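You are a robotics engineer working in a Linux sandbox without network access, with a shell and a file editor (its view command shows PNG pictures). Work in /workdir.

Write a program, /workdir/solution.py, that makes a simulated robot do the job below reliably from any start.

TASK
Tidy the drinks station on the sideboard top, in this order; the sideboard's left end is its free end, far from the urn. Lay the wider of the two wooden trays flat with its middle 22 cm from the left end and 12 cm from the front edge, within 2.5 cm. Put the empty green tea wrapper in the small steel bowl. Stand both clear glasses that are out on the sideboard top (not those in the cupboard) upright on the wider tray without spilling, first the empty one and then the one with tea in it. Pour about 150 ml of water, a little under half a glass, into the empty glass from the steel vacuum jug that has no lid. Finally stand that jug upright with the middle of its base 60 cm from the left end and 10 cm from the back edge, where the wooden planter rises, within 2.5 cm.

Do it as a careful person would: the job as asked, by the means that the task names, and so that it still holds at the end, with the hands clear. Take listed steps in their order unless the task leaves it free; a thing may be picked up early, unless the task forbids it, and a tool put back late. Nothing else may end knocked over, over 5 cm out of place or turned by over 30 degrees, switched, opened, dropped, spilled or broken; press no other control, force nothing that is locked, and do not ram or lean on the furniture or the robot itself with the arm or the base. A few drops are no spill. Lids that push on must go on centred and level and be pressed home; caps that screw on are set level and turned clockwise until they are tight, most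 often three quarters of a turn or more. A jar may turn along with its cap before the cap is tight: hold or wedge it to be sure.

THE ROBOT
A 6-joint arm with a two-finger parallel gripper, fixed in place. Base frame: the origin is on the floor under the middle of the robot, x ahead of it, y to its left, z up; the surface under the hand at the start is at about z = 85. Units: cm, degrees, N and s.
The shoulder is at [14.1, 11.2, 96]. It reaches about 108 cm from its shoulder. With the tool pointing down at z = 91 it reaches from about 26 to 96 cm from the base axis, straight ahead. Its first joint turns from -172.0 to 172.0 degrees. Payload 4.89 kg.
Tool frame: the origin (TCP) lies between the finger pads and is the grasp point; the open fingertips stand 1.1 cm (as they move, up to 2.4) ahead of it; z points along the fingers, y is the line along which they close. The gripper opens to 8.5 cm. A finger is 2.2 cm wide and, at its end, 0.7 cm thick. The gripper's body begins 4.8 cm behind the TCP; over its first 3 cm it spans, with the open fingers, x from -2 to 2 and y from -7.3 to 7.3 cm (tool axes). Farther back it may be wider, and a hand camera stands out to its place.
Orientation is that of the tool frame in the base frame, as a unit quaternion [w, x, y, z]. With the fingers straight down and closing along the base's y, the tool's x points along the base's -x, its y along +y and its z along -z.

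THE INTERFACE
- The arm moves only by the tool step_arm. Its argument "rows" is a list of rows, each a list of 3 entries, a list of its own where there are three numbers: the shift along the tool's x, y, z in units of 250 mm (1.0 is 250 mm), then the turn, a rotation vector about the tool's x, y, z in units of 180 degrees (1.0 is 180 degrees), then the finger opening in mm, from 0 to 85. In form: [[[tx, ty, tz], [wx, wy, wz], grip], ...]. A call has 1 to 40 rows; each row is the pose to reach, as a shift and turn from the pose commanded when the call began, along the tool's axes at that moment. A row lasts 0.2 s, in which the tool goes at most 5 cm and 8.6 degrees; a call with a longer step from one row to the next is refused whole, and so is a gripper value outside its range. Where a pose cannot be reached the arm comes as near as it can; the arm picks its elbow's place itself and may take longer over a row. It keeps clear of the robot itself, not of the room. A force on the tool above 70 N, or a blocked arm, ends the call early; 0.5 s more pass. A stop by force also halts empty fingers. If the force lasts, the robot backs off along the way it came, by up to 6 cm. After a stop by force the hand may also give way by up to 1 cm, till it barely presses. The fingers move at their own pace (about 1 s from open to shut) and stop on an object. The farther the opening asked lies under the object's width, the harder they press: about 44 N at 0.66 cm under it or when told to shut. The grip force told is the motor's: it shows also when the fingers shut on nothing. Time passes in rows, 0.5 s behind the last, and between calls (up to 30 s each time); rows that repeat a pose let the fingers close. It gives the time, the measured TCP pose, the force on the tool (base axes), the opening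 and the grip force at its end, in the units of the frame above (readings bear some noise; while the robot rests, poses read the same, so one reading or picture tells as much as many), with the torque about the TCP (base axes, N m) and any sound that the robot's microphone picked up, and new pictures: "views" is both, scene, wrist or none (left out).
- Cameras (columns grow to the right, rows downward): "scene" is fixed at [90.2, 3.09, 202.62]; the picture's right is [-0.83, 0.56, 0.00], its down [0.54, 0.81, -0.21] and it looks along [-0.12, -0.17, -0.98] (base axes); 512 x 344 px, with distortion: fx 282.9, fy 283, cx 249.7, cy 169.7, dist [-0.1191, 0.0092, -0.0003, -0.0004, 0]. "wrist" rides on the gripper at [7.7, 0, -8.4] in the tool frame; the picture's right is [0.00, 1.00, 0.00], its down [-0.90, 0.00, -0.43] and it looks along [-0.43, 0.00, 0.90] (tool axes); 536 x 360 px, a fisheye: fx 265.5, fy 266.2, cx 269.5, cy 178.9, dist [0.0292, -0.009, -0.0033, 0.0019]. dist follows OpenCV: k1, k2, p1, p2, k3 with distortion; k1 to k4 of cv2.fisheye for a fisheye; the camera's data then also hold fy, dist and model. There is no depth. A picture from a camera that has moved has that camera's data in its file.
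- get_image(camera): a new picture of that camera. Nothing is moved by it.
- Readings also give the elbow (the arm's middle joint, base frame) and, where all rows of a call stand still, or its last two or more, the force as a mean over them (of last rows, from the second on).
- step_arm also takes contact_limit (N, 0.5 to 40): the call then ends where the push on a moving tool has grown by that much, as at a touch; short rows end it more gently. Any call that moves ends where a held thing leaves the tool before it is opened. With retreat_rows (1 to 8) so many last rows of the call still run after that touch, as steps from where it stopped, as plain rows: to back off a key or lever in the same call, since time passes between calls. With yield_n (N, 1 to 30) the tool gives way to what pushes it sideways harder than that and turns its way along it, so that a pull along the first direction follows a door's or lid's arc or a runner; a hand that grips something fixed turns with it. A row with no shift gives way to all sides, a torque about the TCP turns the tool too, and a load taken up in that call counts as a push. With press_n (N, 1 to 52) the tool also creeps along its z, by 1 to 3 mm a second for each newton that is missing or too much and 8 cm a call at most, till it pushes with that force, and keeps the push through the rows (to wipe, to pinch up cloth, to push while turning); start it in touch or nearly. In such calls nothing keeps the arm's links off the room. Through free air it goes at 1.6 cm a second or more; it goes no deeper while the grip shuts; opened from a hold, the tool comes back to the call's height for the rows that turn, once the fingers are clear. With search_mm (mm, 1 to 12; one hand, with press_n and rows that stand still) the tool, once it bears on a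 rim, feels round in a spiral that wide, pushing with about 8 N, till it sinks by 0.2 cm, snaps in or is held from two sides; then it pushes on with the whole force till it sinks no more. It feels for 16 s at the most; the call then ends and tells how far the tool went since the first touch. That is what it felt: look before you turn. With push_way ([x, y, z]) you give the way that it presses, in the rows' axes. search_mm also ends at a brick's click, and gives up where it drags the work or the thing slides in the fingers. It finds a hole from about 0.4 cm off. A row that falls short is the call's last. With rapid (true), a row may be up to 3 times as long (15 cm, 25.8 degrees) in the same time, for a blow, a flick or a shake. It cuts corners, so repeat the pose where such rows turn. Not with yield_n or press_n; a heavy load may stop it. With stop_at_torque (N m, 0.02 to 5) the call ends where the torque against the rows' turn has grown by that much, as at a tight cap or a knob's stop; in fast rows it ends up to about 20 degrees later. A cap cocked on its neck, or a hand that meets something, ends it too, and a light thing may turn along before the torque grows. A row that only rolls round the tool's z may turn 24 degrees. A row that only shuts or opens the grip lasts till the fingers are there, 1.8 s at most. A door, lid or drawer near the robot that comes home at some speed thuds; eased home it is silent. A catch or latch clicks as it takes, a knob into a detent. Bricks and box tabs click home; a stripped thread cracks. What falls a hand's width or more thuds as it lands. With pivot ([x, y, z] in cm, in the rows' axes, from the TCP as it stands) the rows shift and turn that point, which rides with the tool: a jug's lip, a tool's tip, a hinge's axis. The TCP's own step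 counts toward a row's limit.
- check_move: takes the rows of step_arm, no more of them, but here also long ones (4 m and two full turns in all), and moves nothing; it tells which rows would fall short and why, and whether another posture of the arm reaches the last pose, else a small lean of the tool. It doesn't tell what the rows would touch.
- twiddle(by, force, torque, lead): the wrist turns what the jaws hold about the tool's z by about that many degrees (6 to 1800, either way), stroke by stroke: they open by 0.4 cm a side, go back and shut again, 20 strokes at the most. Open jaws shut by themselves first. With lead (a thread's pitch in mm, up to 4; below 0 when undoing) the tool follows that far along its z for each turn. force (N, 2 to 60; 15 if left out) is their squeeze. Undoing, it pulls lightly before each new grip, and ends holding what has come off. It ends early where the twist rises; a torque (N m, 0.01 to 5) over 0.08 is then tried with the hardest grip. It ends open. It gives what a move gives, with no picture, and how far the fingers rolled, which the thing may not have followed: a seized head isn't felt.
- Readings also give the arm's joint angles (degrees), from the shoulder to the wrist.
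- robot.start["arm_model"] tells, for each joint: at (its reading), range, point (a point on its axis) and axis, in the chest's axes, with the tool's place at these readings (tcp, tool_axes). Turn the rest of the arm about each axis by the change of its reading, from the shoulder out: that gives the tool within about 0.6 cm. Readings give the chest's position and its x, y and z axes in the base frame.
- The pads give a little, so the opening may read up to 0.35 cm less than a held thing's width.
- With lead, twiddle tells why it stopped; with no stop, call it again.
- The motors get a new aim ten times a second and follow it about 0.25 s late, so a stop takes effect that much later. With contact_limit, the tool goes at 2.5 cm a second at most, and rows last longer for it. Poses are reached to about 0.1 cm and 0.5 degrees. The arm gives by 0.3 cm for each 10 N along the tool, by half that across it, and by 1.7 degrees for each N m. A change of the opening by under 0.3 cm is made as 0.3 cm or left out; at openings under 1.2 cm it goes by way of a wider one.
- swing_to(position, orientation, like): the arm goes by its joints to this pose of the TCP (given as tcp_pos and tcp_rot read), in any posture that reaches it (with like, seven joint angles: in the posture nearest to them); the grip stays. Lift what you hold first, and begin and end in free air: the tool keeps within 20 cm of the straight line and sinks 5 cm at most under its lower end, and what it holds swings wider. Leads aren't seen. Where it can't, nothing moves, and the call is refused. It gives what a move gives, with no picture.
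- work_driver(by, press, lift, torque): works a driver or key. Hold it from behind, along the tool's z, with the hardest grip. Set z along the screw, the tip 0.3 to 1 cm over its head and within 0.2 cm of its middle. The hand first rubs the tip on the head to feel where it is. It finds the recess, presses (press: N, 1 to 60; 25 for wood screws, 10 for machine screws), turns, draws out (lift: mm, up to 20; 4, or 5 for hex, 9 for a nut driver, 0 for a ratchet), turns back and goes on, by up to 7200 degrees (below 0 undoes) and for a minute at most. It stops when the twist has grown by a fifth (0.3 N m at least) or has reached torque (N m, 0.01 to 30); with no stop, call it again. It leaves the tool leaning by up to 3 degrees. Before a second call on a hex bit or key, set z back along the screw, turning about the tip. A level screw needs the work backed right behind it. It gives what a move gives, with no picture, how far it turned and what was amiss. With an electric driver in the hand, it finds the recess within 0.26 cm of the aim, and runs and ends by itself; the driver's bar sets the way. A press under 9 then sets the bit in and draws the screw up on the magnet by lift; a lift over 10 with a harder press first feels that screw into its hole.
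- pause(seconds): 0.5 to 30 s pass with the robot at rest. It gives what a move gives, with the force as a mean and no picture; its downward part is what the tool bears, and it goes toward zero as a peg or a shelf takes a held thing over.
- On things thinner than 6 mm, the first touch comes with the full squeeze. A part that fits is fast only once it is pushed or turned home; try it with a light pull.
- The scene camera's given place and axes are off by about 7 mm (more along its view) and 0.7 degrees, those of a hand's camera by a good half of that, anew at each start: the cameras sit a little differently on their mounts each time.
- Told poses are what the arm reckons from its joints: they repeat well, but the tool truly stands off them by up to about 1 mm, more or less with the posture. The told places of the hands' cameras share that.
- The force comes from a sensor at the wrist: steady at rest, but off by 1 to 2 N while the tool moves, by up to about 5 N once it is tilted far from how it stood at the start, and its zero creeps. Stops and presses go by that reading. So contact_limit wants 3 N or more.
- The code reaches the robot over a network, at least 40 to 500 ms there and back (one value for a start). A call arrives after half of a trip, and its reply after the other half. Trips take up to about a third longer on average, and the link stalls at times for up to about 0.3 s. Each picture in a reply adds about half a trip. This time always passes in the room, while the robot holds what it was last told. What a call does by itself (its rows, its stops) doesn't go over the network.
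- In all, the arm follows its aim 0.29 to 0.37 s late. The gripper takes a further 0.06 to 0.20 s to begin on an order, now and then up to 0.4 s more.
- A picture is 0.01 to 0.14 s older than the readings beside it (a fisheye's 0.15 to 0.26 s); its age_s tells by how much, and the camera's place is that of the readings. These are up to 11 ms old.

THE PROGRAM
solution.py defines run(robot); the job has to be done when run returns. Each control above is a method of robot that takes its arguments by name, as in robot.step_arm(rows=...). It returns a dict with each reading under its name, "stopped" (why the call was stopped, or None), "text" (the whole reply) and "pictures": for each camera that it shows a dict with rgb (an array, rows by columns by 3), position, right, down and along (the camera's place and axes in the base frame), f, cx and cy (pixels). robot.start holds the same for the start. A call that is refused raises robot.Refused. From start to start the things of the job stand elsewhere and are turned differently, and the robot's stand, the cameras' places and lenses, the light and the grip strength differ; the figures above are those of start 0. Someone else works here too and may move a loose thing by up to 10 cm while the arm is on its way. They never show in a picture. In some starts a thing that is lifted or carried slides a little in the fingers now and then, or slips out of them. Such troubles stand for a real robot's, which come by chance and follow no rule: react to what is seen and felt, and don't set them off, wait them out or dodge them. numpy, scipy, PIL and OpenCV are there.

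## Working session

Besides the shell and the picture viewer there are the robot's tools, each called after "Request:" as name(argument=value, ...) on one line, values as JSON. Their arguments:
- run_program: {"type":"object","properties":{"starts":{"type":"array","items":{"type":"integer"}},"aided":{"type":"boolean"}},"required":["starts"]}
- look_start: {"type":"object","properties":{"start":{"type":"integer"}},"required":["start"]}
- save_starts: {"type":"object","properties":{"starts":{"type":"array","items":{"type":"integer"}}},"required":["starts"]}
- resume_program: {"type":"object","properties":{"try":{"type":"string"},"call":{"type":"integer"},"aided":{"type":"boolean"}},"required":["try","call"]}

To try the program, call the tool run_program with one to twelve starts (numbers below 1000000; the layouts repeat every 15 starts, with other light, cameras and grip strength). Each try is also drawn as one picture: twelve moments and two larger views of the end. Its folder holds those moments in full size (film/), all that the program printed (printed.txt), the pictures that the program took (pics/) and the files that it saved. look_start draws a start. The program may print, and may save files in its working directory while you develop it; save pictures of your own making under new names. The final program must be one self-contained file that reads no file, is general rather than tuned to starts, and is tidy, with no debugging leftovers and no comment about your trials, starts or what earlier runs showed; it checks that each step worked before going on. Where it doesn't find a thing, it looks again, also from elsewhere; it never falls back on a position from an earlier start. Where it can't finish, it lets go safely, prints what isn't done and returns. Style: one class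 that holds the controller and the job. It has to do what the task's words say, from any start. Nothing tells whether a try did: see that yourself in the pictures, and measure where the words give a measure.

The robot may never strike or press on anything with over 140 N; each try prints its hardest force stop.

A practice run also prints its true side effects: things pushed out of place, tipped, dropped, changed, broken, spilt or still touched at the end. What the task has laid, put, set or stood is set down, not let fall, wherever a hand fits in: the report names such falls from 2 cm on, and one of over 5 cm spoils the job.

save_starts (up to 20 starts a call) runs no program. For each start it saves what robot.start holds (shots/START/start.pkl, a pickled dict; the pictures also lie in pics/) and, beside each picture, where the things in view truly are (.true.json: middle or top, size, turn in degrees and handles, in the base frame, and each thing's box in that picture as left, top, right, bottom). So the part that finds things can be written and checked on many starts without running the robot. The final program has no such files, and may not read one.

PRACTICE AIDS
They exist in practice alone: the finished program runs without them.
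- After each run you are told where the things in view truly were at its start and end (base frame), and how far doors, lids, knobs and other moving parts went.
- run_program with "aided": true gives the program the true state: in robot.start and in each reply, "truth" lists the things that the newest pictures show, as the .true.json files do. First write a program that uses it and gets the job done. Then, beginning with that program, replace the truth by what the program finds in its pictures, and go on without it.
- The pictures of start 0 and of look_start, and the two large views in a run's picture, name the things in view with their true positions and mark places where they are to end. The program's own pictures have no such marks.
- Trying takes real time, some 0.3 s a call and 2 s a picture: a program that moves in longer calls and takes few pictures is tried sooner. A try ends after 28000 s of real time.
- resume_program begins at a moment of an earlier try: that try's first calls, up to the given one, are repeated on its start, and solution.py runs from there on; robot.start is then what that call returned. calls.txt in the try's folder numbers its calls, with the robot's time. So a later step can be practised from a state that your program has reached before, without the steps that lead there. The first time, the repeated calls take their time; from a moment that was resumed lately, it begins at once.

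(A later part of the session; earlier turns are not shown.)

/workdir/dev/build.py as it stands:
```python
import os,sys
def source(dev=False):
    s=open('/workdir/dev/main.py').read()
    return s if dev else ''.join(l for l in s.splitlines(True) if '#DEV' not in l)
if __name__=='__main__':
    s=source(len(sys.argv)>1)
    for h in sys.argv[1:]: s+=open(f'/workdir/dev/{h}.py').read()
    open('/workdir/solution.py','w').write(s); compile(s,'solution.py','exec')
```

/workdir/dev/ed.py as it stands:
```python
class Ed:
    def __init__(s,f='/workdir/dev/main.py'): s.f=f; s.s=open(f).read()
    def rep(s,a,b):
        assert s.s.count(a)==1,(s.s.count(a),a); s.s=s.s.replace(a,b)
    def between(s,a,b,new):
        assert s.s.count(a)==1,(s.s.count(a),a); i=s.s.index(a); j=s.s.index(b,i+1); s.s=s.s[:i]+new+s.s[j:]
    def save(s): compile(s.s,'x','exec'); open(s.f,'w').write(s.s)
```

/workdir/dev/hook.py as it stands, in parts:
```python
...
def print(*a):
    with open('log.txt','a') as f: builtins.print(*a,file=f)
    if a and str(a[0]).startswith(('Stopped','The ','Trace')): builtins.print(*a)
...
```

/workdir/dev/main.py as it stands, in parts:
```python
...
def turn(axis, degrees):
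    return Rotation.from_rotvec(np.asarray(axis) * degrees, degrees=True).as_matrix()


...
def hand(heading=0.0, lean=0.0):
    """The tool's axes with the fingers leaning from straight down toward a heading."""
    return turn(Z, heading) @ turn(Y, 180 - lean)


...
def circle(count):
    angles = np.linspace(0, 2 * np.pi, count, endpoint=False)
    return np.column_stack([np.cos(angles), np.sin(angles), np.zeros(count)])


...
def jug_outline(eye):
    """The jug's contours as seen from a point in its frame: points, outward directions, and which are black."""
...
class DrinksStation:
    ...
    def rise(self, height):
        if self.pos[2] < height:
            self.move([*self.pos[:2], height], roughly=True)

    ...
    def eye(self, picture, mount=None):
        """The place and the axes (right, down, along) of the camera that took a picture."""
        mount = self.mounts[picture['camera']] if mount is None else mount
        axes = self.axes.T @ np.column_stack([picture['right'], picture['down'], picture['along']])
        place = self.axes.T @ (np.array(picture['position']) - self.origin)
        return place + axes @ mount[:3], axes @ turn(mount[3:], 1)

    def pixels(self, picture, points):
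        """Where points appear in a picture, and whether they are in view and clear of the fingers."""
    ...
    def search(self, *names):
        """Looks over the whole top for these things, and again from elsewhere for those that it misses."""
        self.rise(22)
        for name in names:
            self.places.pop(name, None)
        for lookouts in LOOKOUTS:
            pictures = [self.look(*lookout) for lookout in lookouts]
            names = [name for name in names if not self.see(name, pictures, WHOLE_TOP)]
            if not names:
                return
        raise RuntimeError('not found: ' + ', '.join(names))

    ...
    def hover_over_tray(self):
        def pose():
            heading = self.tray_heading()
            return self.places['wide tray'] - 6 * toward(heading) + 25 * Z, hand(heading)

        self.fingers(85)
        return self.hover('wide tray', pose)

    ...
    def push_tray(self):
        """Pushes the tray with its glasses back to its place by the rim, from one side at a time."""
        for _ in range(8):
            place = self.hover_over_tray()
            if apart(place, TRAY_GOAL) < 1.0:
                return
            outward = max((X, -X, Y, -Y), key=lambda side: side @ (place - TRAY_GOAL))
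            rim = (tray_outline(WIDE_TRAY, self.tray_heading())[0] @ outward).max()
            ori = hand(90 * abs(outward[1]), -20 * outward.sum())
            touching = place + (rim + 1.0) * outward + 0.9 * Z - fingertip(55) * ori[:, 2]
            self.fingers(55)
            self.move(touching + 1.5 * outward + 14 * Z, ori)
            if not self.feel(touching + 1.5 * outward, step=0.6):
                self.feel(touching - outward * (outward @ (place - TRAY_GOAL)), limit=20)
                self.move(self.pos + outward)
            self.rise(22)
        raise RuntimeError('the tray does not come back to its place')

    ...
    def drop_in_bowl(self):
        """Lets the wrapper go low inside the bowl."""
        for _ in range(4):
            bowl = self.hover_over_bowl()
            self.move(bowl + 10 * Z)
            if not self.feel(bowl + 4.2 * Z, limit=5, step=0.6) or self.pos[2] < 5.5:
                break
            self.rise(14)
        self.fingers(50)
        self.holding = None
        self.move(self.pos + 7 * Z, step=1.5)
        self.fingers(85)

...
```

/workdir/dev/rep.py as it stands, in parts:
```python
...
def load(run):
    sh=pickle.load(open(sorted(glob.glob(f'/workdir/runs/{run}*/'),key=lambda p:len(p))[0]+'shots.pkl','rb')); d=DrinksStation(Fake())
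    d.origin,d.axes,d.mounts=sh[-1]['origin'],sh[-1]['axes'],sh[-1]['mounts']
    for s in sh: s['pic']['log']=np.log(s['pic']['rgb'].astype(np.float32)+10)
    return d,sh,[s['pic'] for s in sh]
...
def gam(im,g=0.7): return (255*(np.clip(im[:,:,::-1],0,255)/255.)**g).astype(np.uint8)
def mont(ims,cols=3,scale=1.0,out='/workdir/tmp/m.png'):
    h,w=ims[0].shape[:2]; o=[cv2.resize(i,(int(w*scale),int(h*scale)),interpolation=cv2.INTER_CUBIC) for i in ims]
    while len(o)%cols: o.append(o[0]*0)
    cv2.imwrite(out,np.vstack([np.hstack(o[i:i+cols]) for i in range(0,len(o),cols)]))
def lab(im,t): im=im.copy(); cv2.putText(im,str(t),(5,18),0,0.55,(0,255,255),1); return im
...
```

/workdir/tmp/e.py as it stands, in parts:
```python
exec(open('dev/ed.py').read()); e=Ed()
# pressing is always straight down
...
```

```bash
cd /workdir && grep -h -A60 "DETOUR back" runs/030_start46/log.txt | cut -c1-150 | head -12; python dev/sum.py 030_start50 030_start51 030_start20 030_start45 030_start58 030_start60 | grep -v "force on the tool" | cut -c1-200; for s in 50 51 20 45 58 60; do grep -h "AIM\|CHANGE" runs/030_start$s/log.txt | awk '{if($1=="AIM") printf "| aim %d: ",$2; else printf "%s%s ",$3,($4=="True"?"*":"")}' | tr -d '[].'; echo; done
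```

```text
== 030_start50 end  941.6
 253.1 DETOUR [ 17. -18.   0.]
 330.5 DETOUR back
AIM 150.0
   W11.79 | W11.57 | W11.35 | 91.8/91:151+4/s => 137 | W10.15 |  => 133 low 1.4 2.0 2.0 1.6 5.0 1.2 2.4 2.0 2.4 1.4 0.5
== 030_start51 end  758.2
  38.1 see wrapper 6 5 [ 12.66 -85.89] 15 err 0.75
 168.0 see empty glass 31 3 [ 13.41 -14.63] 0 err 0.31 TILT 4
 216.4 see tea glass 42 3 [ 12.56 -28.26] 0 err 0.07 TILT 4
 216.4 DETOUR [ 19. -29.   0.]
 339.8 DETOUR back
AIM 150.0
   W11.15 | 91.2/92:168+8/s => 169 | W10.09 |  => 171 low 2.9 2.3 4.4 1.4 4.2 1.5 2.5 1.6 0.7
== 030_start20 end 1020.2
 220.0 see tea glass 42 3 [ 12.14 -28.67] 0 err 0.01 TILT 1
 220.0 DETOUR [ 17. -18.   0.]
 290.5 DETOUR back
AIM 110
AIM 40.56848694561043
   W11.43 | 91.2/90:104+3/s => 109 | W10.57 | 92.0/92:42+4/s => 162 | W10.07 |  => 157 low 1.9 1.5 3.2 1.5 1.9 1.7 3.4 1.4 2.1 1.6 2.2 1.6 0.7
== 030_start45 end  728.6
 229.0 DETOUR [ 17. -18.   0.]
 299.4 DETOUR back
AIM 150.0
   W11.83 | 91.9/92:152+16/s => 147 | W10.15 |  => 144 low 2.1 1.3 4.2 1.7 3.0 0.2 2.3 1.7 0.8
== 030_start58 end  998.4
  37.6 see wrapper 6 5 [ 12.65 -85.65] 16 err 0.70
 180.2 see empty glass 34 3 [ 12.98 -14.94] 0 err 0.18 TILT 4
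 227.3 DETOUR [ 17. -18.   0.]
 319.9 DETOUR back
AIM 110
AIM 30.957993721946565
   W11.53 | 91.6/90:128+5/s => 119 | W10.36 | 92.8/91:24+2/s => 145 | W9.93 |  => 144 low 2.7 1.3 4.3 1.9 3.7 1.0 3.7 1.6 3.8 1.1 2.6 1.5 1.0
== 030_start60 end  768.9
  36.7 see wrapper 6 5 [ 12.67 -85.75] 14 err 0.72
 227.7 DETOUR [ 19. -29.   0.]
 328.1 DETOUR back
AIM 110
   W11.18 | 92.5/92:118+4/s => 137 | W9.65 |  => 138 low 1.4 1.7 3.3 1.6 2.0 2.1 2.5 1.4 0.9
| aim 150:  15 15 11 11 10 13 199* 93* 
| aim 150:  22 28 21 20 23 329* 171* 116* 
| aim 110:  19 22 24 21 32 18 399* 189* 205* | aim 40:  22 16 14 23 19 15 14 13 12 17 24 22 18 22 18 16 19 17 18 17 34 
| aim 150:  12 12 13 12 13 13 283* 102* 99* 
| aim 110:  14 17 14 18 14 21 16 1252* 226* | aim 30:  13 10 8 5 8 4 9 7 5 5 7 7 4 4 5 4 4 6 9 6 10 47* 25* 
| aim 110:  18 20 17 20 18 16 152* 281* 118* 127* 
```

```bash
cd /workdir && grep -h -A26 "DETOUR" runs/030_start46/log.txt | cut -c1-150;  grep -h -A22 "DETOUR" runs/030_start51/log.txt | cut -c1-150
```

```text
 233.5 DETOUR [ 14. -30.   0.]
 239.6 see wide tray 48 3 [ 12.8  -22.01] -88 err 0.13
 239.6 see empty glass 48 3 [ 12.8  -14.82] 0 err 0.13
 247.1 see wide tray 51 1 [ 12.71 -21.98] -88 err 0.03
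 270.1 see wide tray 52 1 [ 12.54 -29.65] -91 err 0.09
 271.8 see wide tray 53 1 [ 12.62 -29.69] -88 err 0.18
 293.6 see wide tray 54 1 [ 12.66 -29.61] -88 err 0.18
 315.3 see wide tray 55 1 [ 12.68 -29.68] -90 err 0.22
 336.9 see wide tray 56 1 [ 12.57 -29.57] -89 err 0.08
 358.6 see wide tray 57 1 [ 12.62 -29.58] -90 err 0.14
 380.3 see wide tray 58 1 [ 12.59 -29.6 ] -90 err 0.11
 401.9 see wide tray 59 1 [ 12.6  -29.56] -90 err 0.12
Stopped: the tray does not come back to its place. Not done: pouring the water; standing the jug in its place; the last check
end  420.3
 216.4 DETOUR [ 19. -29.   0.]
 222.8 see wide tray 45 3 [ 12.79 -21.89] 86 err 0.06
 222.8 see empty glass 45 3 [ 13.51 -14.82] 0 err 0.26
 229.9 see wide tray 48 1 [ 12.92 -21.86] 86 err 0.19
 252.9 see wide tray 49 1 [ 13.2  -28.62] -92 err 0.06
 254.6 see wide tray 50 1 [ 13.29 -28.74] -91 err 0.18
 270.0    stop [  5.41 -28.74   3.97] w 5.12 F [-0.6, -0.5, 0.5] stopped in row 14: the force on the tool changed by as 
 279.7 see wide tray 51 1 [ 14.98 -28.5 ] -90 err 0.14
 281.1 see wide tray 52 1 [ 15.05 -28.59] -92 err 0.12
 296.8    stop [  6.52 -28.71   3.53] w 5.51 F [-0.2, -0.3, 0.4] stopped in row 13: the force on the tool changed by as 
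 305.7 see wide tray 53 1 [ 17.39 -28.95] 85 err 0.06
 307.0 see wide tray 54 1 [ 17.47 -28.91] 85 err 0.14
 331.0 see wide tray 55 1 [ 18.55 -28.78] -92 err 0.07
 339.8 see wide tray 56 3 [ 18.61 -28.75] 87 err 0.11
 339.8 see empty glass 56 3 [ 19.15 -21.59] 0 err 0.27
 339.8 DETOUR back
 346.2 see wide tray 59 3 [ 18.56 -28.77] 87 err 0.07
 346.2 see empty glass 59 3 [ 19.15 -21.6 ] 0 err 0.26
 352.7 see wide tray 62 1 [ 18.58 -28.82] 87 err 0.05
 374.3 see wide tray 63 1 [ 18.37 -22.39] -92 err 0.13
 376.0 see wide tray 64 1 [ 18.28 -22.34] -91 err 0.11
 402.6 see wide tray 65 1 [ 12.16 -22.45] -90 err 0.12
 404.3 see wide tray 66 1 [ 12.27 -22.44] -91 err 0.09
 413.4 see wide tray 67 3 [ 12.34 -22.45] -90 err 0.13
 413.4 see empty glass 67 3 [ 12.59 -15.35] 0 err 0.31
 424.4 SEEJUG 72 [67.9  -8.66 -0.  ] hd -14 tilt 0.0 m 1.17 w 8.53 errC [ 0.36  0.09 -0.  ] true tilt 0 low 0.0
 424.4 SEEJUG 72 [67.89 -8.64  0.  ] hd -14 tilt 0.0 m 1.17 w 8.53 errC [ 0.35  0.11 -0.  ] true tilt 0 low 0.0
 434.2 SEEJUG 74 [67.76 -8.69  0.  ] hd -14 tilt 0.0 m 1.22 w 3.64 errC [ 0.23  0.06 -0.  ] true tilt 0 low 0.0
 438.6 SEEJUG 76 [67.77 -8.63  0.  ] hd -13 tilt 0.0 m 1.23 w 3.64 errC [ 0.23  0.1  -0.  ] true tilt 0 low 0.0
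 447.0 shut 1.51 40.2
 450.8 TRACK 78 [65.56 -8.65  3.19] hd -14 tilt 6.9 m 1.45 w 1.64 errC [ 0.32 -0.17 -0.26] true tilt 5 low 2.9
 450.8 WEIGHT 11.15 1.64
 465.8 TRACK 80 [ 32.97 -10.65   2.86] hd -92 tilt 7.6 m 1.30 w 1.69 errC [ 0.63 -0.2  -0.1 ] true tilt 6 low 2.3
 484.9 TRACK 82 [13.99 18.09  7.78] hd -96 tilt 47.1 m 1.47 w 1.51 errC [-0.04  0.04 -0.04] true tilt 46 low 3.0
AIM 150.0
 487.9 TRACK 85 [15.1  15.37  9.01] hd -96 tilt 62.0 m 1.28 w 1.51 errC [ 0.04 -0.08  0.08] true tilt 61 low 3.0
 494.1 POUR hand 79.7 jug 82.6 total -1.0 rate 0.0 lip [ 0.31  2.12 10.69]
 494.1 TRACK 87 [15.54 16.42 12.5 ] hd -95 tilt 81.4 m 1.35 w 1.51 errC [ 0.08 -0.21  0.02] true tilt 80 low 5.7
```

```bash
cd /workdir && python - <<'E'
exec(open('dev/ed.py').read()); e=Ed()
e.rep("""        for _ in range(8):
            place = self.hover_over_tray()
""","""        for _ in range(4):
            place = self.hover_over_tray()
""")
e.rep("""            ori = hand(90 * abs(outward[1]), -20 * outward.sum())
""","""            ori = hand() if outward[0] < 0 else hand(90 * abs(outward[1]), -20 * outward.sum())
""")
e.rep("""            self.rise(22)
        raise RuntimeError('the tray does not come back to its place')
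""","""            self.rise(22)
""")
e.save()
E
python dev/build.py hook exp3
```

```text
(no output)
```

Request:
run_program(starts=[22,46,36,59,51,61], aided=true)

```text
start 22: the program ran to its end; ended at 818 s after 508 calls; force stops 0; side effects: none; picture: runs/031_start22/film.png
truly, at the start (base frame, cm): wide wooden tray middle [83.8, 2.4, 85.9], turned -163.0 degrees; sideboard top top [68.9, -62.5, 85.0], turned -90.0 degrees; empty tea wrapper middle [43.7, -50.3, 86.1], its own corners [[40.6, -49.0, 86.1], [41.4, -54.1, 86.0], [48.3, -52.4, 86.0], [46.6, -45.9, 86.2]], 100% lying open; steel bowl middle [48.1, -25.9, 87.6], turned -62.0 degrees; glass middle [77.4, -42.6, 89.3], turned 62.0 degrees; glass middle [75.0, -24.0, 89.3], turned -90.0 degrees; open vacuum jug middle [97.0, 27.7, 99.9], turned 167.0 degrees; jug row's left end top [98.0, -24.5, 85.0], turned -90.0 degrees; torn wrapper scrap middle [48.1, -25.8, 85.5], its own corners [[47.0, -26.4, 85.6], [48.8, -27.4, 85.4], [48.6, -26.0, 85.5], [48.2, -24.0, 85.5]], 100% lying open
truly, at the end (base frame, cm): wide wooden tray middle [43.9, 13.3, 85.9], turned -90.0 degrees; sideboard top top [68.9, -62.5, 85.0], turned -90.0 degrees; empty tea wrapper middle [48.0, -25.3, 86.4], its own corners [[46.2, -25.8, 85.6], [46.0, -27.4, 86.3], [48.8, -27.3, 87.6], [50.5, -23.8, 85.4]], 46% lying open; steel bowl middle [48.1, -25.9, 87.6], turned -62.0 degrees; glass middle [44.5, 20.1, 90.1], turned 90.0 degrees; glass middle [44.9, 6.6, 90.1], turned -77.0 degrees; open vacuum jug middle [96.9, -21.9, 99.9], turned 74.0 degrees
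truly, parts that move: far left sideboard drawer slides from 0 (shut) to 320 (open) mm: 0 at the start, 0 to 0 on the way, 0 at the end; middle left sideboard drawer slides from 0 (shut) to 320 (open) mm: 0 at the start, 0 to 0 on the way, 0 at the end; tea jug lid turns from 0 (shut) to 78 (open) degrees: -0 at the start, -0 to -0 on the way, -0 at the end; water jug lid turns from 0 (shut) to 78 (open) degrees: -0 at the start, -0 to -0 on the way, -0 at the end
The glass holds about 172 ml of water.
The drinks station is tidy.

start 46: the program ran to its end; ended at 1008 s after 644 calls; force stops 0; side effects: none; picture: runs/031_start46/film.png
truly, at the start (base frame, cm): wide wooden tray middle [89.7, 4.6, 85.9], turned -163.0 degrees; sideboard top top [68.9, -62.5, 85.0], turned -90.0 degrees; empty tea wrapper middle [43.7, -50.3, 86.1], its own corners [[40.7, -49.0, 86.1], [41.4, -54.1, 86.0], [48.3, -52.4, 86.0], [46.6, -45.9, 86.2]], 100% lying open; steel bowl middle [57.9, -16.9, 87.6], turned -12.0 degrees; glass middle [77.6, -42.3, 89.3], turned -82.0 degrees; glass middle [75.0, -24.0, 89.3], turned -90.0 degrees; open vacuum jug middle [97.0, 27.7, 99.9], turned 167.0 degrees; jug row's left end top [98.0, -24.5, 85.0], turned -90.0 degrees; torn wrapper scrap middle [57.9, -16.9, 85.5], its own corners [[57.5, -18.1, 85.6], [59.5, -17.3, 85.4], [58.3, -16.6, 85.5], [56.6, -15.6, 85.5]], 100% lying open; narrow wooden tray middle [44.0, -50.0, 85.9], turned -90.0 degrees
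truly, at the end (base frame, cm): wide wooden tray middle [44.0, 13.4, 85.9], turned -90.0 degrees; sideboard top top [68.9, -62.5, 85.0], turned -90.0 degrees; empty tea wrapper middle [58.0, -15.6, 86.2], its own corners [[56.1, -15.0, 85.4], [55.3, -17.0, 86.3], [59.3, -17.8, 88.1], [59.0, -14.8, 85.4]], 45% lying open; steel bowl middle [57.9, -16.9, 87.6], turned -12.0 degrees; glass middle [44.1, 20.3, 90.1], turned -49.0 degrees; glass middle [44.0, 6.9, 90.1], turned -67.0 degrees; open vacuum jug middle [97.4, -22.0, 99.9], turned 73.0 degrees
truly, parts that move: far left sideboard drawer slides from 0 (shut) to 320 (open) mm: 0 at the start, 0 to 0 on the way, 0 at the end; middle left sideboard drawer slides from 0 (shut) to 320 (open) mm: 0 at the start, 0 to 0 on the way, 0 at the end; tea jug lid turns from 0 (shut) to 78 (open) degrees: -0 at the start, -0 to -0 on the way, -0 at the end; water jug lid turns from 0 (shut) to 78 (open) degrees: -0 at the start, -0 to -0 on the way, -0 at the end
The glass holds about 136 ml of water.
The drinks station is tidy.

start 36: the program ran to its end; ended at 1056 s after 637 calls; force stops 0; side effects: none; picture: runs/031_start36/film.png
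truly, at the start (base frame, cm): wide wooden tray middle [83.6, 8.2, 85.9], turned -163.0 degrees; sideboard top top [68.9, -57.5, 85.0], turned -90.0 degrees; empty tea wrapper middle [43.7, -45.3, 86.1], its own corners [[40.6, -44.0, 86.1], [41.4, -49.1, 86.0], [48.3, -47.4, 86.0], [46.6, -40.9, 86.2]], 100% lying open; steel bowl middle [54.3, -18.8, 87.6], turned -79.0 degrees; glass middle [78.6, -35.9, 89.3], turned 169.0 degrees; glass middle [69.9, -17.7, 89.3], turned 0.0 degrees; open vacuum jug middle [97.0, 32.7, 99.9], turned 167.0 degrees; jug row's left end top [98.0, -19.5, 85.0], turned -90.0 degrees; torn wrapper scrap middle [54.3, -18.7, 85.5], its own corners [[53.1, -18.9, 85.6], [54.5, -20.4, 85.4], [54.7, -19.1, 85.5], [55.0, -17.1, 85.5]], 100% lying open
truly, at the end (base frame, cm): wide wooden tray middle [44.0, 18.2, 85.9], turned -90.0 degrees; sideboard top top [68.9, -57.5, 85.0], turned -90.0 degrees; empty tea wrapper middle [54.1, -19.2, 87.1], its own corners [[52.1, -19.0, 87.3], [51.7, -19.9, 85.4], [55.2, -21.1, 85.5], [55.9, -17.9, 87.9]], 30% lying open; steel bowl middle [54.3, -18.8, 87.6], turned -79.0 degrees; glass middle [44.0, 24.9, 90.1], turned -152.0 degrees; glass middle [43.9, 11.4, 90.1], turned 30.0 degrees; open vacuum jug middle [97.0, -17.1, 99.9], turned 73.0 degrees
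truly, parts that move: far left sideboard drawer slides from 0 (shut) to 320 (open) mm: 0 at the start, 0 to 0 on the way, 0 at the end; tea jug lid turns from 0 (shut) to 78 (open) degrees: -0 at the start, -0 to -0 on the way, -0 at the end; water jug lid turns from 0 (shut) to 78 (open) degrees: -0 at the start, -0 to -0 on the way, -0 at the end; middle left sideboard drawer slides from 0 (shut) to 320 (open) mm: 0 at the start, 0 to 0 on the way, 0 at the end
The glass holds about 164 ml of water.
The drinks station is tidy.

start 59: the program ran to its end; ended at 1119 s after 641 calls; force stops 0; side effects: steel bowl was pushed out of place; picture: runs/031_start59/film.png
truly, at the start (base frame, cm): wide wooden tray middle [77.0, 1.0, 85.9], turned -163.0 degrees; sideboard top top [68.9, -62.5, 85.0], turned -90.0 degrees; empty tea wrapper middle [43.7, -50.3, 86.1], its own corners [[40.6, -49.0, 86.1], [41.4, -54.1, 86.0], [48.3, -52.4, 86.0], [46.6, -45.9, 86.2]], 100% lying open; steel bowl middle [49.4, -12.8, 87.6], turned -84.0 degrees; glass middle [76.5, -41.2, 89.3], turned 162.0 degrees; glass middle [75.0, -24.0, 89.3], turned -90.0 degrees; open vacuum jug middle [97.0, 27.7, 99.9], turned 167.0 degrees; jug row's left end top [98.0, -24.5, 85.0], turned -90.0 degrees
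truly, at the end (base frame, cm): wide wooden tray middle [44.1, 13.1, 85.9], turned -93.0 degrees; sideboard top top [68.9, -62.5, 85.0], turned -90.0 degrees; empty tea wrapper middle [50.3, -5.7, 86.9], its own corners [[48.3, -6.3, 87.4], [48.1, -7.5, 85.7], [52.2, -7.3, 85.4], [51.1, -3.0, 85.9]], 34% lying open; steel bowl middle [49.9, -5.3, 87.6], turned -77.0 degrees; glass middle [44.7, 19.9, 90.1], turned -156.0 degrees; glass middle [44.1, 6.5, 90.1], turned -63.0 degrees; open vacuum jug middle [96.3, -21.7, 99.9], turned 86.0 degrees
truly, parts that move: tea jug lid turns from 0 (shut) to 78 (open) degrees: -0 at the start, -0 to -0 on the way, -0 at the end; water jug lid turns from 0 (shut) to 78 (open) degrees: -0 at the start, -0 to -0 on the way, -0 at the end
The glass holds about 133 ml of water.
The drinks station is tidy.

start 51: the program ran to its end; ended at 1002 s after 634 calls; force stops 0; side effects: none; picture: runs/031_start51/film.png
truly, at the start (base frame, cm): wide wooden tray middle [83.6, 8.2, 85.9], turned -163.0 degrees; sideboard top top [68.9, -57.5, 85.0], turned -90.0 degrees; empty tea wrapper middle [43.7, -45.3, 86.1], its own corners [[40.7, -44.0, 86.1], [41.4, -49.1, 86.0], [48.3, -47.4, 86.0], [46.6, -40.9, 86.2]], 100% lying open; steel bowl middle [54.3, -18.8, 87.6], turned -79.0 degrees; glass middle [78.6, -35.9, 89.3], turned 169.0 degrees; glass middle [69.9, -17.7, 89.3], turned 0.0 degrees; open vacuum jug middle [97.0, 32.7, 99.9], turned 167.0 degrees; jug row's left end top [98.0, -19.5, 85.0], turned -90.0 degrees; torn wrapper scrap middle [54.3, -18.7, 85.5], its own corners [[53.1, -18.9, 85.6], [54.5, -20.4, 85.4], [54.8, -19.1, 85.5], [55.0, -17.0, 85.5]], 100% lying open
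truly, at the end (base frame, cm): wide wooden tray middle [44.0, 18.3, 85.9], turned -90.0 degrees; sideboard top top [68.9, -57.5, 85.0], turned -90.0 degrees; empty tea wrapper middle [54.0, -19.3, 87.2], its own corners [[51.5, -19.0, 86.6], [50.9, -20.2, 85.8], [57.9, -19.2, 85.8], [57.7, -17.0, 86.2]], 38% lying open; steel bowl middle [54.3, -18.8, 87.6], turned -79.0 degrees; glass middle [43.8, 25.0, 90.1], turned -155.0 degrees; glass middle [44.0, 11.9, 90.1], turned 27.0 degrees; open vacuum jug middle [95.9, -16.6, 99.9], turned 85.0 degrees
truly, parts that move: far left sideboard drawer slides from 0 (shut) to 320 (open) mm: 0 at the start, 0 to 0 on the way, 0 at the end; middle left sideboard drawer slides from 0 (shut) to 320 (open) mm: 0 at the start, 0 to 0 on the way, 0 at the end; tea jug lid turns from 0 (shut) to 78 (open) degrees: -0 at the start, -0 to -0 on the way, -0 at the end; water jug lid turns from 0 (shut) to 78 (open) degrees: -0 at the start, -0 to -0 on the way, -0 at the end
The glass holds about 153 ml of water.
The drinks station is tidy.

start 61: the program ran to its end; ended at 1007 s after 668 calls; force stops 0; side effects: none; picture: runs/031_start61/film.png
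truly, at the start (base frame, cm): wide wooden tray middle [89.7, 4.6, 85.9], turned -163.0 degrees; sideboard top top [68.9, -62.5, 85.0], turned -90.0 degrees; empty tea wrapper middle [43.7, -50.3, 86.1], its own corners [[40.7, -49.0, 86.1], [41.4, -54.1, 86.0], [48.3, -52.4, 86.0], [46.6, -45.9, 86.2]], 100% lying open; steel bowl middle [57.9, -16.9, 87.6], turned -12.0 degrees; glass middle [77.6, -42.3, 89.3], turned -82.0 degrees; glass middle [75.0, -24.0, 89.3], turned -90.0 degrees; open vacuum jug middle [97.0, 27.7, 99.9], turned 167.0 degrees; jug row's left end top [98.0, -24.5, 85.0], turned -90.0 degrees; torn wrapper scrap middle [57.9, -16.9, 85.5], its own corners [[57.5, -18.1, 85.6], [59.5, -17.3, 85.4], [58.3, -16.6, 85.5], [56.6, -15.6, 85.5]], 100% lying open
truly, at the end (base frame, cm): wide wooden tray middle [44.2, 13.3, 85.9], turned -91.0 degrees; sideboard top top [68.9, -62.5, 85.0], turned -90.0 degrees; empty tea wrapper middle [57.8, -16.8, 86.9], its own corners [[56.1, -16.4, 87.4], [55.1, -17.8, 85.8], [58.9, -18.9, 85.4], [59.2, -15.5, 87.0]], 29% lying open; steel bowl middle [57.9, -16.9, 87.6], turned -12.0 degrees; glass middle [44.5, 20.3, 90.1], turned -50.0 degrees; glass middle [44.2, 7.1, 90.1], turned -67.0 degrees; open vacuum jug middle [97.1, -21.8, 99.9], turned 80.0 degrees
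truly, parts that move: far left sideboard drawer slides from 0 (shut) to 320 (open) mm: 0 at the start, 0 to 0 on the way, 0 at the end; middle left sideboard drawer slides from 0 (shut) to 320 (open) mm: 0 at the start, 0 to 0 on the way, 0 at the end; tea jug lid turns from 0 (shut) to 78 (open) degrees: -0 at the start, -0 to -0 on the way, -0 at the end; water jug lid turns from 0 (shut) to 78 (open) degrees: -0 at the start, -0 to -0 on the way, -0 at the end
The glass holds about 154 ml of water.
The drinks station is tidy.
```

```bash
cd /workdir && python dev/sum.py 031 | grep -v "force on the tool\|DETOUR\|see wrapper" | cut -c1-200; for s in 22 46 36 59 51 61; do grep -h "AIM\|CHANGE" runs/031_start$s/log.txt | awk '{if($1=="AIM") printf "| aim %d: ",$2; else printf "%s%s ",$3,($4=="True"?"*":"")}' | tr -d '[].'; echo; done; grep -h -A70 "AIM" runs/031_start22/log.txt | grep POUR | cut -c1-60 | tail -16
```

```text
== 031_start22 end  817.9
  87.6    stop [ 12.48 -85.84   3.2 ] w 0.29 F [-0.4, 0.0, -0.2] stopped in row 12: the held thing left t
 367.8 TRACK 72 [66.02 -9.09  3.71] hd -33 tilt 4.4 m 1.08 w 1.85 errC [1.47 1.3  0.02] true tilt 8 low 2.7
AIM 150.0
 633.9 TRACK 148 [ 55.76 -14.31   3.97] hd -74 tilt 3.5 m 1.22 w 1.85 errC [2.13 0.23 0.16] true tilt 7 low 2.9
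 665.4 TRACK 156 [ 66.22 -59.03   0.79] hd -98 tilt 4.4 m 1.07 w 1.85 errC [ 1.64  0.02 -0.7 ] true tilt 9 low 0.4
   W11.57 | 101.3/91:151+4/s => 172 | W8.92 | W9.70 |  => 176 low 2.7 1.2 4.4 1.2 2.9 1.4 1.9 0.5 0.4 2.1 1.9 2.4 1.6 0.5
== 031_start36 end 1055.8
AIM 110
AIM 36.55107555246994
   W10.80 | 92.2/90:99+11/s => 113 | W10.29 | 91.9/91:45+6/s => 164 | W9.66 |  => 162 low 2.0 1.7 3.2 0.9 2.2 1.5 3.1 1.4 2.2 1.4 2.4 1.6 0.6
== 031_start46 end 1008.1
AIM 110
AIM 32.0706039077579
   W10.97 | 91.2/91:107+8/s => 118 | W10.61 | 91.3/91:26+4/s => 136 | W10.62 |  => 137 low 2.0 2.1 4.6 0.6 2.7 1.7 4.3 0.1 1.7 2.0 2.2 1.5 0.5
== 031_start51 end 1001.6
 179.7 see empty glass 34 3 [ 13.15 -14.9 ] 0 err 0.09 TILT 4
AIM 150.0
AIM 27.204444550657882
   W11.52 | 90.5/91:133+14/s => 123 | W10.57 | 91.9/91:30+2/s => 153 | W9.81 |  => 155 low 2.7 2.4 4.2 1.9 4.1 1.7 3.0 1.0 4.1 0.3 2.1 1.3 0.6
== 031_start59 end 1119.2
 225.3 see empty glass 38 3 [ 13.75 -15.63] 0 err 0.03 TILT 4
AIM 110
AIM 37.8338171918665
   W11.74 | 90.6/91:105+2/s => 112 | W10.21 | 91.1/91:28+7/s => 133 | W10.38 |  => 137 low 4.2 1.5 3.7 1.3 4.2 1.8 2.8 1.5 4.1 1.8 2.5 1.4 0.6
== 031_start61 end 1007.2
 180.3 see empty glass 34 3 [ 12.45 -14.89] 0 err 0.06 TILT 4
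AIM 110
AIM 35.35780102493466
   W11.62 | 91.1/91:104+8/s => 115 | W11.17 | 92.2/92:42+8/s => 154 | W10.33 |  => 152 low 2.2 2.4 5.2 1.6 3.6 2.5 4.4 0.9 3.6 2.7 3.0 1.9 0.9
| aim 150:  25 14 18 13 14 12 12 18 10 13 18 17 918* 261* 319* 
| aim 110:  27 26 21 28 24 244* 109* 121* | aim 32:  20 12 15 19 22 21 25 19 18 18 17 22 25 21 20 21 20 22 17 26 
| aim 110:  27 28 24 23 26 21 325* 91* | aim 36:  18 16 18 19 24 19 17 22 21 17 19 15 17 20 19 21 19 25 29 40 
| aim 110:  46 44 33 48 37 37 45 395* 261* | aim 37:  34 29 32 29 26 31 26 31 33 27 29 27 34 33 27 22 32 39 
| aim 150:  16 20 20 16 181* 242* 216* | aim 27:  17 19 25 18 18 18 17 20 20 22 19 24 19 23 26 18 19 18 17 18 104* 
| aim 110:  18 14 15 18 19 18 17 298* | aim 35:  12 14 17 19 16 10 11 14 13 16 16 14 14 12 15 19 17 13 19 15 12 14 12 51* 
 477.3 POUR hand 93.9 jug 85.0 total 3.6 rate 0.8 lip [ 0.01
 481.5 POUR hand 95.4 jug 86.3 total 4.8 rate 1.9 lip [ 0.26
 483.9 POUR hand 95.4 jug 85.6 total -1.5 rate 0.0 lip [ 0.1
 488.1 POUR hand 96.9 jug 87.5 total -5.0 rate 0.0 lip [ 0.0
 490.5 POUR hand 96.9 jug 87.4 total -8.4 rate 0.0 lip [ 0.0
 494.7 POUR hand 98.4 jug 88.4 total 1.1 rate 1.9 lip [ 0.33
 497.1 POUR hand 98.4 jug 88.2 total -1.0 rate 0.4 lip [ 0.3
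 501.4 POUR hand 99.9 jug 90.1 total 46.8 rate 14.0 lip [ 0.
 503.0 POUR hand 99.9 jug 90.2 total 62.1 rate 12.4 lip [ 0.
 504.6 POUR hand 99.9 jug 90.2 total 72.6 rate 8.3 lip [ 0.1
 506.3 POUR hand 99.9 jug 90.2 total 82.8 rate 5.9 lip [ 0.1
 507.9 POUR hand 99.9 jug 90.2 total 89.7 rate 5.6 lip [ 0.1
 509.5 POUR hand 99.9 jug 90.2 total 90.4 rate 2.9 lip [ 0.1
 511.9 POUR hand 99.9 jug 89.9 total 90.4 rate 0.5 lip [ 0.2
 516.1 POUR hand 100.6 jug 90.1 total 95.9 rate 3.2 lip [ 0.
 518.6 POUR hand 100.6 jug 90.3 total 96.6 rate 1.9 lip [ 0.
```

```bash
cd /workdir && sed -n '/DETOUR back/,$p' runs/031_start22/log.txt | grep -v "POUR\|CHANGE\| see " | cut -c1-140 | awk '!/tilt (7|8|9)[0-9]\./'
```

```text
 260.7 DETOUR back
 341.0 SEEJUG 66 [67.88 -8.52  0.  ] hd -13 tilt 0.0 m 1.28 w 8.47 errC [ 0.49 -0.14 -0.  ] true tilt 0 low 0.0
 341.0 SEEJUG 66 [67.89 -8.5   0.  ] hd -13 tilt 0.0 m 1.29 w 8.47 errC [ 0.49 -0.13 -0.  ] true tilt 0 low 0.0
 350.8 SEEJUG 68 [67.65 -8.53 -0.  ] hd -14 tilt 0.0 m 1.37 w 3.60 errC [ 0.26 -0.11 -0.  ] true tilt 0 low 0.0
 355.3 SEEJUG 70 [67.5  -8.51 -0.  ] hd -24 tilt 0.0 m 1.36 w 3.60 errC [ 0.24  0.27 -0.  ] true tilt 0 low 0.0
 364.1 shut 1.51 24.0
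 367.8 TRACK 72 [66.02 -9.09  3.71] hd -33 tilt 4.4 m 1.08 w 1.85 errC [1.47 1.3  0.02] true tilt 8 low 2.7
 367.8 WEIGHT 11.57 1.85
 382.4 TRACK 74 [31.52 -9.36  2.04] hd -109 tilt 7.5 m 0.95 w 1.99 errC [ 0.83 -0.54 -0.1 ] true tilt 8 low 1.2
 399.4 TRACK 76 [18.16 17.53  7.65] hd -95 tilt 48.0 m 1.32 w 1.51 errC [ 0.17 -0.03 -0.24] true tilt 46 low 2.9
AIM 150.0
 402.5 TRACK 79 [14.63 14.96  8.84] hd -93 tilt 61.9 m 1.29 w 1.51 errC [ 0.11 -0.09 -0.18] true tilt 59 low 2.8
 541.9 TRACK 132 [ 31.25 -11.92   5.18] hd -98 tilt 3.3 m 1.19 w 1.51 errC [ 0.57 -0.31  0.32] true tilt 3 low 4.4
 554.4 TRACK 134 [ 57.46 -14.28   1.84] hd -46 tilt 4.7 m 1.31 w 1.61 errC [ 0.27 -0.29  0.08] true tilt 4 low 1.2
 561.1    stop [51.76 -5.03 18.71] w 1.63 F [2.3, -5.1, -6.2] stopped in row 14: the force on the tool changed by as 
 594.0 EDGE 0.054 138
 594.0 HEFT 172
The glass holds about 172 ml of water.
depth 74.75
 607.3 SEEJUG 142 [ 57.32 -14.66   0.  ] hd -52 tilt 0.0 m 1.24 w 8.52 errC [ 0.22 -0.22 -0.  ] true tilt 0 low 0.0
 607.3 SEEJUG 142 [ 57.29 -14.68  -0.  ] hd -52 tilt 0.0 m 1.25 w 8.52 errC [ 0.19 -0.24 -0.  ] true tilt 0 low 0.0
 617.0 SEEJUG 144 [ 57.15 -14.55  -0.  ] hd -52 tilt 0.0 m 1.23 w 3.60 errC [ 0.03 -0.12 -0.  ] true tilt 0 low 0.0
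 621.4 SEEJUG 146 [ 57.16 -14.5    0.  ] hd -63 tilt 0.0 m 1.32 w 3.60 errC [ 0.41  0.17 -0.  ] true tilt 0 low 0.0
 630.2 shut 1.56 23.3
 633.9 TRACK 148 [ 55.76 -14.31   3.97] hd -74 tilt 3.5 m 1.22 w 1.85 errC [2.13 0.23 0.16] true tilt 7 low 2.9
 633.9 WEIGHT 8.92 1.85
 655.1 TRACK 150 [ 59.98 -49.34   2.85] hd -102 tilt 3.7 m 1.16 w 1.85 errC [ 0.89 -0.44  0.56] true tilt 7 low 1.4
 657.2 TRACK 152 [ 61.57 -50.02   3.6 ] hd -102 tilt 0.3 m 1.13 w 1.85 errC [ 0.69 -0.41  0.99] true tilt 5 low 1.9
 663.2 TRACK 154 [ 65.17 -57.49   0.86] hd -100 tilt 8.0 m 1.12 w 1.85 errC [ 0.86 -0.01 -0.18] true tilt 5 low 0.5
 665.4 TRACK 156 [ 66.22 -59.03   0.79] hd -98 tilt 4.4 m 1.07 w 1.85 errC [ 1.64  0.02 -0.7 ] true tilt 9 low 0.4
 671.8    stop [ 70.65 -49.36  17.39] w 2.04 F [0.8, -2.6, -7.2] stopped in row 8: the force on the tool changed by as m
 694.5 SEEJUG 159 [ 63.47 -57.7    0.  ] hd -125 tilt 0.0 m 1.22 w 8.52 errC [ 0.23 -0.2  -0.  ] true tilt 0 low 0.0
 694.5 SEEJUG 159 [ 63.49 -57.68   0.  ] hd -125 tilt 0.0 m 1.23 w 8.52 errC [ 0.25 -0.18 -0.  ] true tilt 0 low 0.0
 707.7 SEEJUG 162 [ 63.34 -57.7   -0.  ] hd -125 tilt 0.0 m 1.15 w 8.52 errC [ 0.1 -0.2 -0. ] true tilt 0 low 0.0
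 707.7 SEEJUG 162 [ 63.37 -57.64  -0.  ] hd -125 tilt 0.0 m 1.15 w 8.52 errC [ 0.15 -0.15 -0.  ] true tilt 0 low 0.0
 718.8 SEEJUG 164 [ 63.44 -57.87   0.  ] hd -122 tilt 0.0 m 1.12 w 3.65 errC [ 0.11 -0.31 -0.  ] true tilt 0 low 0.0
 723.1 SEEJUG 166 [ 63.77 -58.08   0.  ] hd -119 tilt 0.0 m 1.07 w 3.65 errC [ 0.34 -0.45 -0.  ] true tilt 0 low 0.0
 731.7 shut 1.51 25.8
 735.4 TRACK 168 [ 64.72 -55.17   3.07] hd -117 tilt 9.1 m 1.13 w 1.75 errC [ 0.34 -0.44  0.02] true tilt 8 low 2.1
 735.4 WEIGHT 9.70 1.75
 743.6 TRACK 170 [ 62.18 -49.87   3.35] hd -90 tilt 8.7 m 1.44 w 1.80 errC [ 0.29 -0.35  0.52] true tilt 8 low 1.9
 746.4 TRACK 172 [ 61.76 -50.02   3.23] hd -93 tilt 1.0 m 1.52 w 1.80 errC [ 0.13 -0.18  0.62] true tilt 1 low 2.4
 752.5 TRACK 174 [ 64.54 -59.86   2.27] hd -91 tilt 1.2 m 1.55 w 1.80 errC [ 0.14 -0.24  0.69] true tilt 0 low 1.6
 754.3 TRACK 176 [ 64.66 -59.7    1.3 ] hd -91 tilt 0.9 m 1.51 w 1.80 errC [ 0.08 -0.14  0.63] true tilt 1 low 0.5
 760.4    stop [ 66.97 -49.49  18.33] w 1.85 F [1.1, -2.5, -6.0] stopped in row 7: the force on the tool changed by as m
 782.9 SEEJUG 179 [ 64.68 -59.81  -0.  ] hd -106 tilt 0.0 m 1.20 w 8.47 errC [ 0.1 -0.2 -0. ] true tilt 0 low 0.0
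 782.9 SEEJUG 179 [ 64.57 -59.68  -0.  ] hd -108 tilt 0.0 m 1.19 w 8.47 errC [ 0.05 -0.09 -0.  ] true tilt 0 low 0.0
 815.7 EDGE 0.053 186
 815.7 HEFT 176
The drinks station is tidy.
end  817.9
```

```bash
cd /workdir && cat > tmp/ov.py <<'E'
import sys
exec(open('dev/rep.py').read().split("if __name__=='__main__':\n    d,")[0])
d,sh,P=load('031_start22'); ims=[]
for i,b,h in ((67,[67.65,-8.53,0],-14),(69,[67.65,-8.53,0],-14),(69,[67.5,-8.51,0],-24),(145,[57.15,-14.55,0],-52),(145,[57.16,-14.5,0],-63),(71,[67.65,-8.53,0],-14)):
    im=cv2.resize(gam(P[i]['rgb'],0.6),None,fx=2,fy=2); b=np.array(b,float); o=turn(Z,h)
    p,_,bl=jug_outline((d.eye(P[i])[0]-b)@o); uv,seen=d.pixels(P[i],b+p@o.T)
    if i!=71:
      for (u,v),s,k in zip(uv,seen,bl): cv2.circle(im,(int(2*u),int(2*v)),2,(0,255,0) if s else (0,0,255),-1)
    ims.append(lab(im,f'{i} {h}'))
mont(ims,3,0.6)
print([ (t['yaw'] if 'yaw' in t else t.get('turn')) for s in (sh[69],sh[145]) for t in s['truth'] if 'jug' in t['name']])
E
python tmp/ov.py
```

```text
[167.0, -90.0, 129.0, -90.0]
```

View /workdir/tmp/m.png

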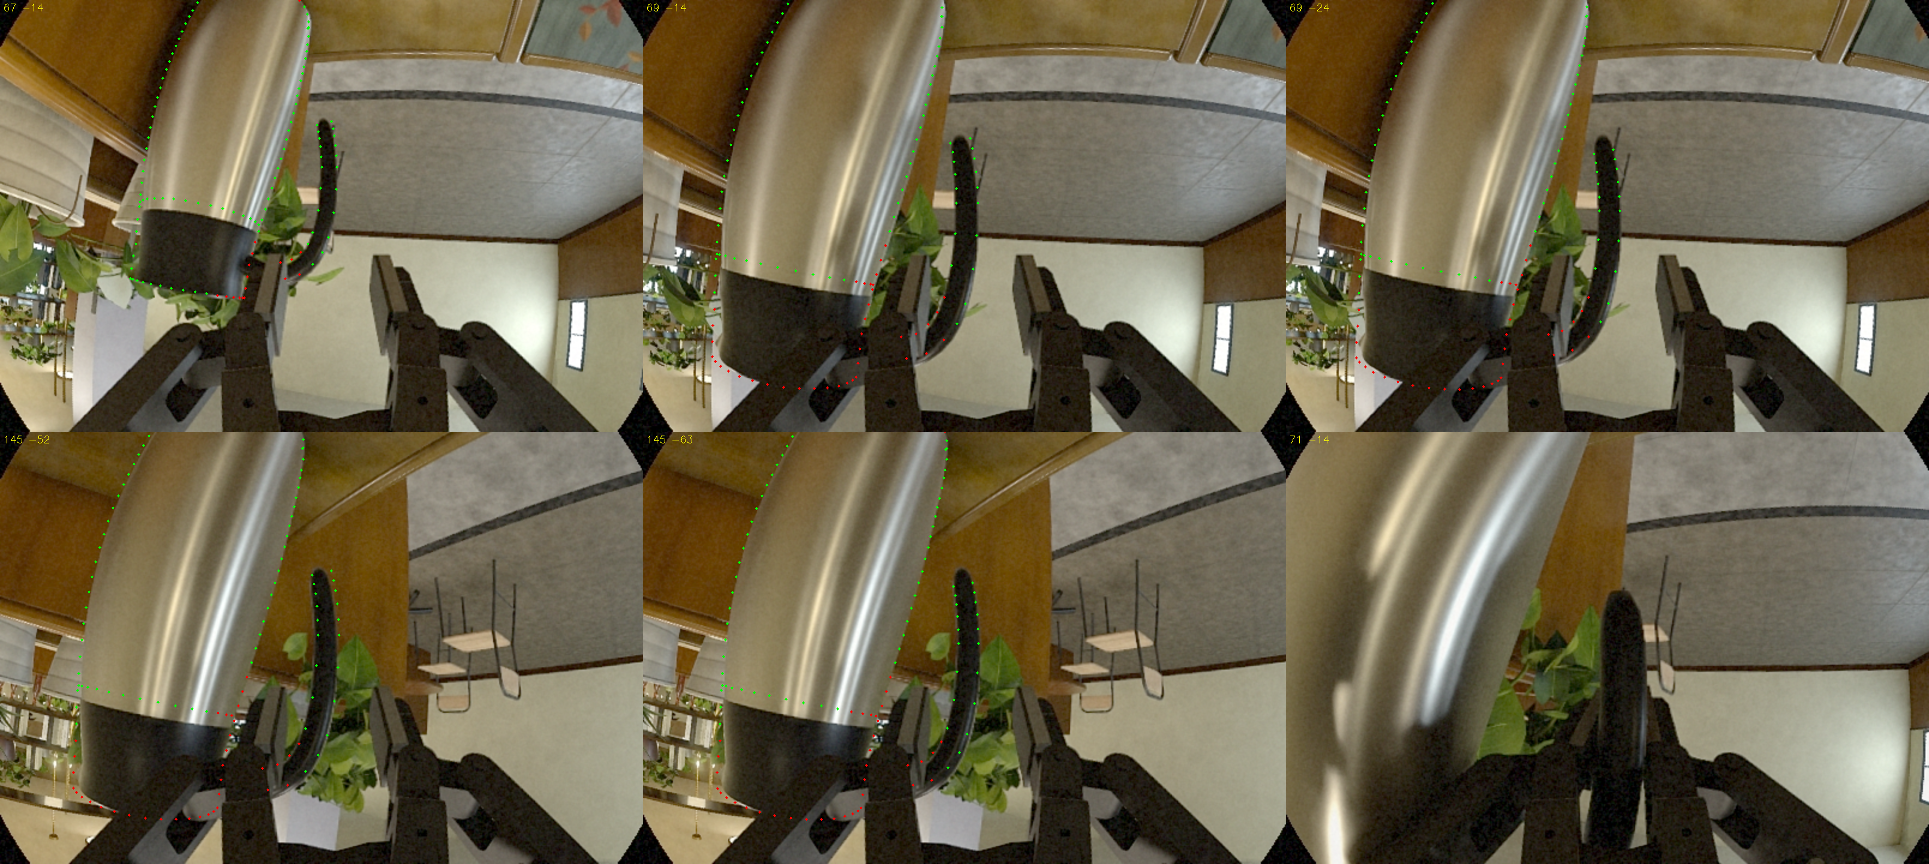

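```bash
cd /workdir && cat > tmp/hd.py <<'E'
import pickle,glob,re,numpy as np
np.set_printoptions(precision=1, suppress=True, linewidth=200)
rows=[]; cases=[]
for f in sorted(glob.glob('runs/0[23]*/log.txt')):
    run=f.split('/')[1]
    if int(run[:3])<26 or run[:3]=='028': continue
    sh=pickle.load(open(f[:-7]+'shots.pkl','rb')); seq=[]
    for l in open(f):
        m=re.search(r'SEEJUG (\d+) \[(.*?)\] hd (\S+) .* w (\S+) errC',l)
        if m:
            i=int(m[1]); T=[t for s in sh[max(0,i-2):i+1] for t in s['truth'] if t['name']=='open vacuum jug']
            if not T: continue
            t=T[-1]; yaw=t.get('yaw',t.get('turn'))-np.degrees(sh[i]['axes'][1,0])
            seq.append((float(m[4]),(float(m[3])-(yaw-180)+180)%360-180,i,np.array(m[2].split(),float),float(m[3])))
        if 'WEIGHT' in l and len(seq)>=3:
            rows.append([s[1] for s in seq[-3:]]); cases.append((run,seq[-3:])); 
            if max(abs(np.array(rows[-1])))>4.5: print(run,np.array(rows[-1]))
            seq=[]
R=np.array(rows); print(len(R),R.mean(0),R.std(0),abs(R).max(0)); pickle.dump(cases,open('tmp/hd.pkl','wb'))
E
python tmp/hd.py
```

```text
026_start33 [1. 5. 4.]
026_start49 [  2.1   0.1 -10.9]
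027_start54 [0. 4. 6.]
029_start23 [-0. -4. -5.]
031_start22 [ -0.1  -1.1 -11.1]
031_start22 [ -1.1  -1.1 -12.1]
031_start22 [-1.1  1.9  4.9]
031_start46 [1. 1. 7.]
81 [0.2 0.4 0.1] [0.8 1.5 2.9] [ 2.1  5.  12.1]
```

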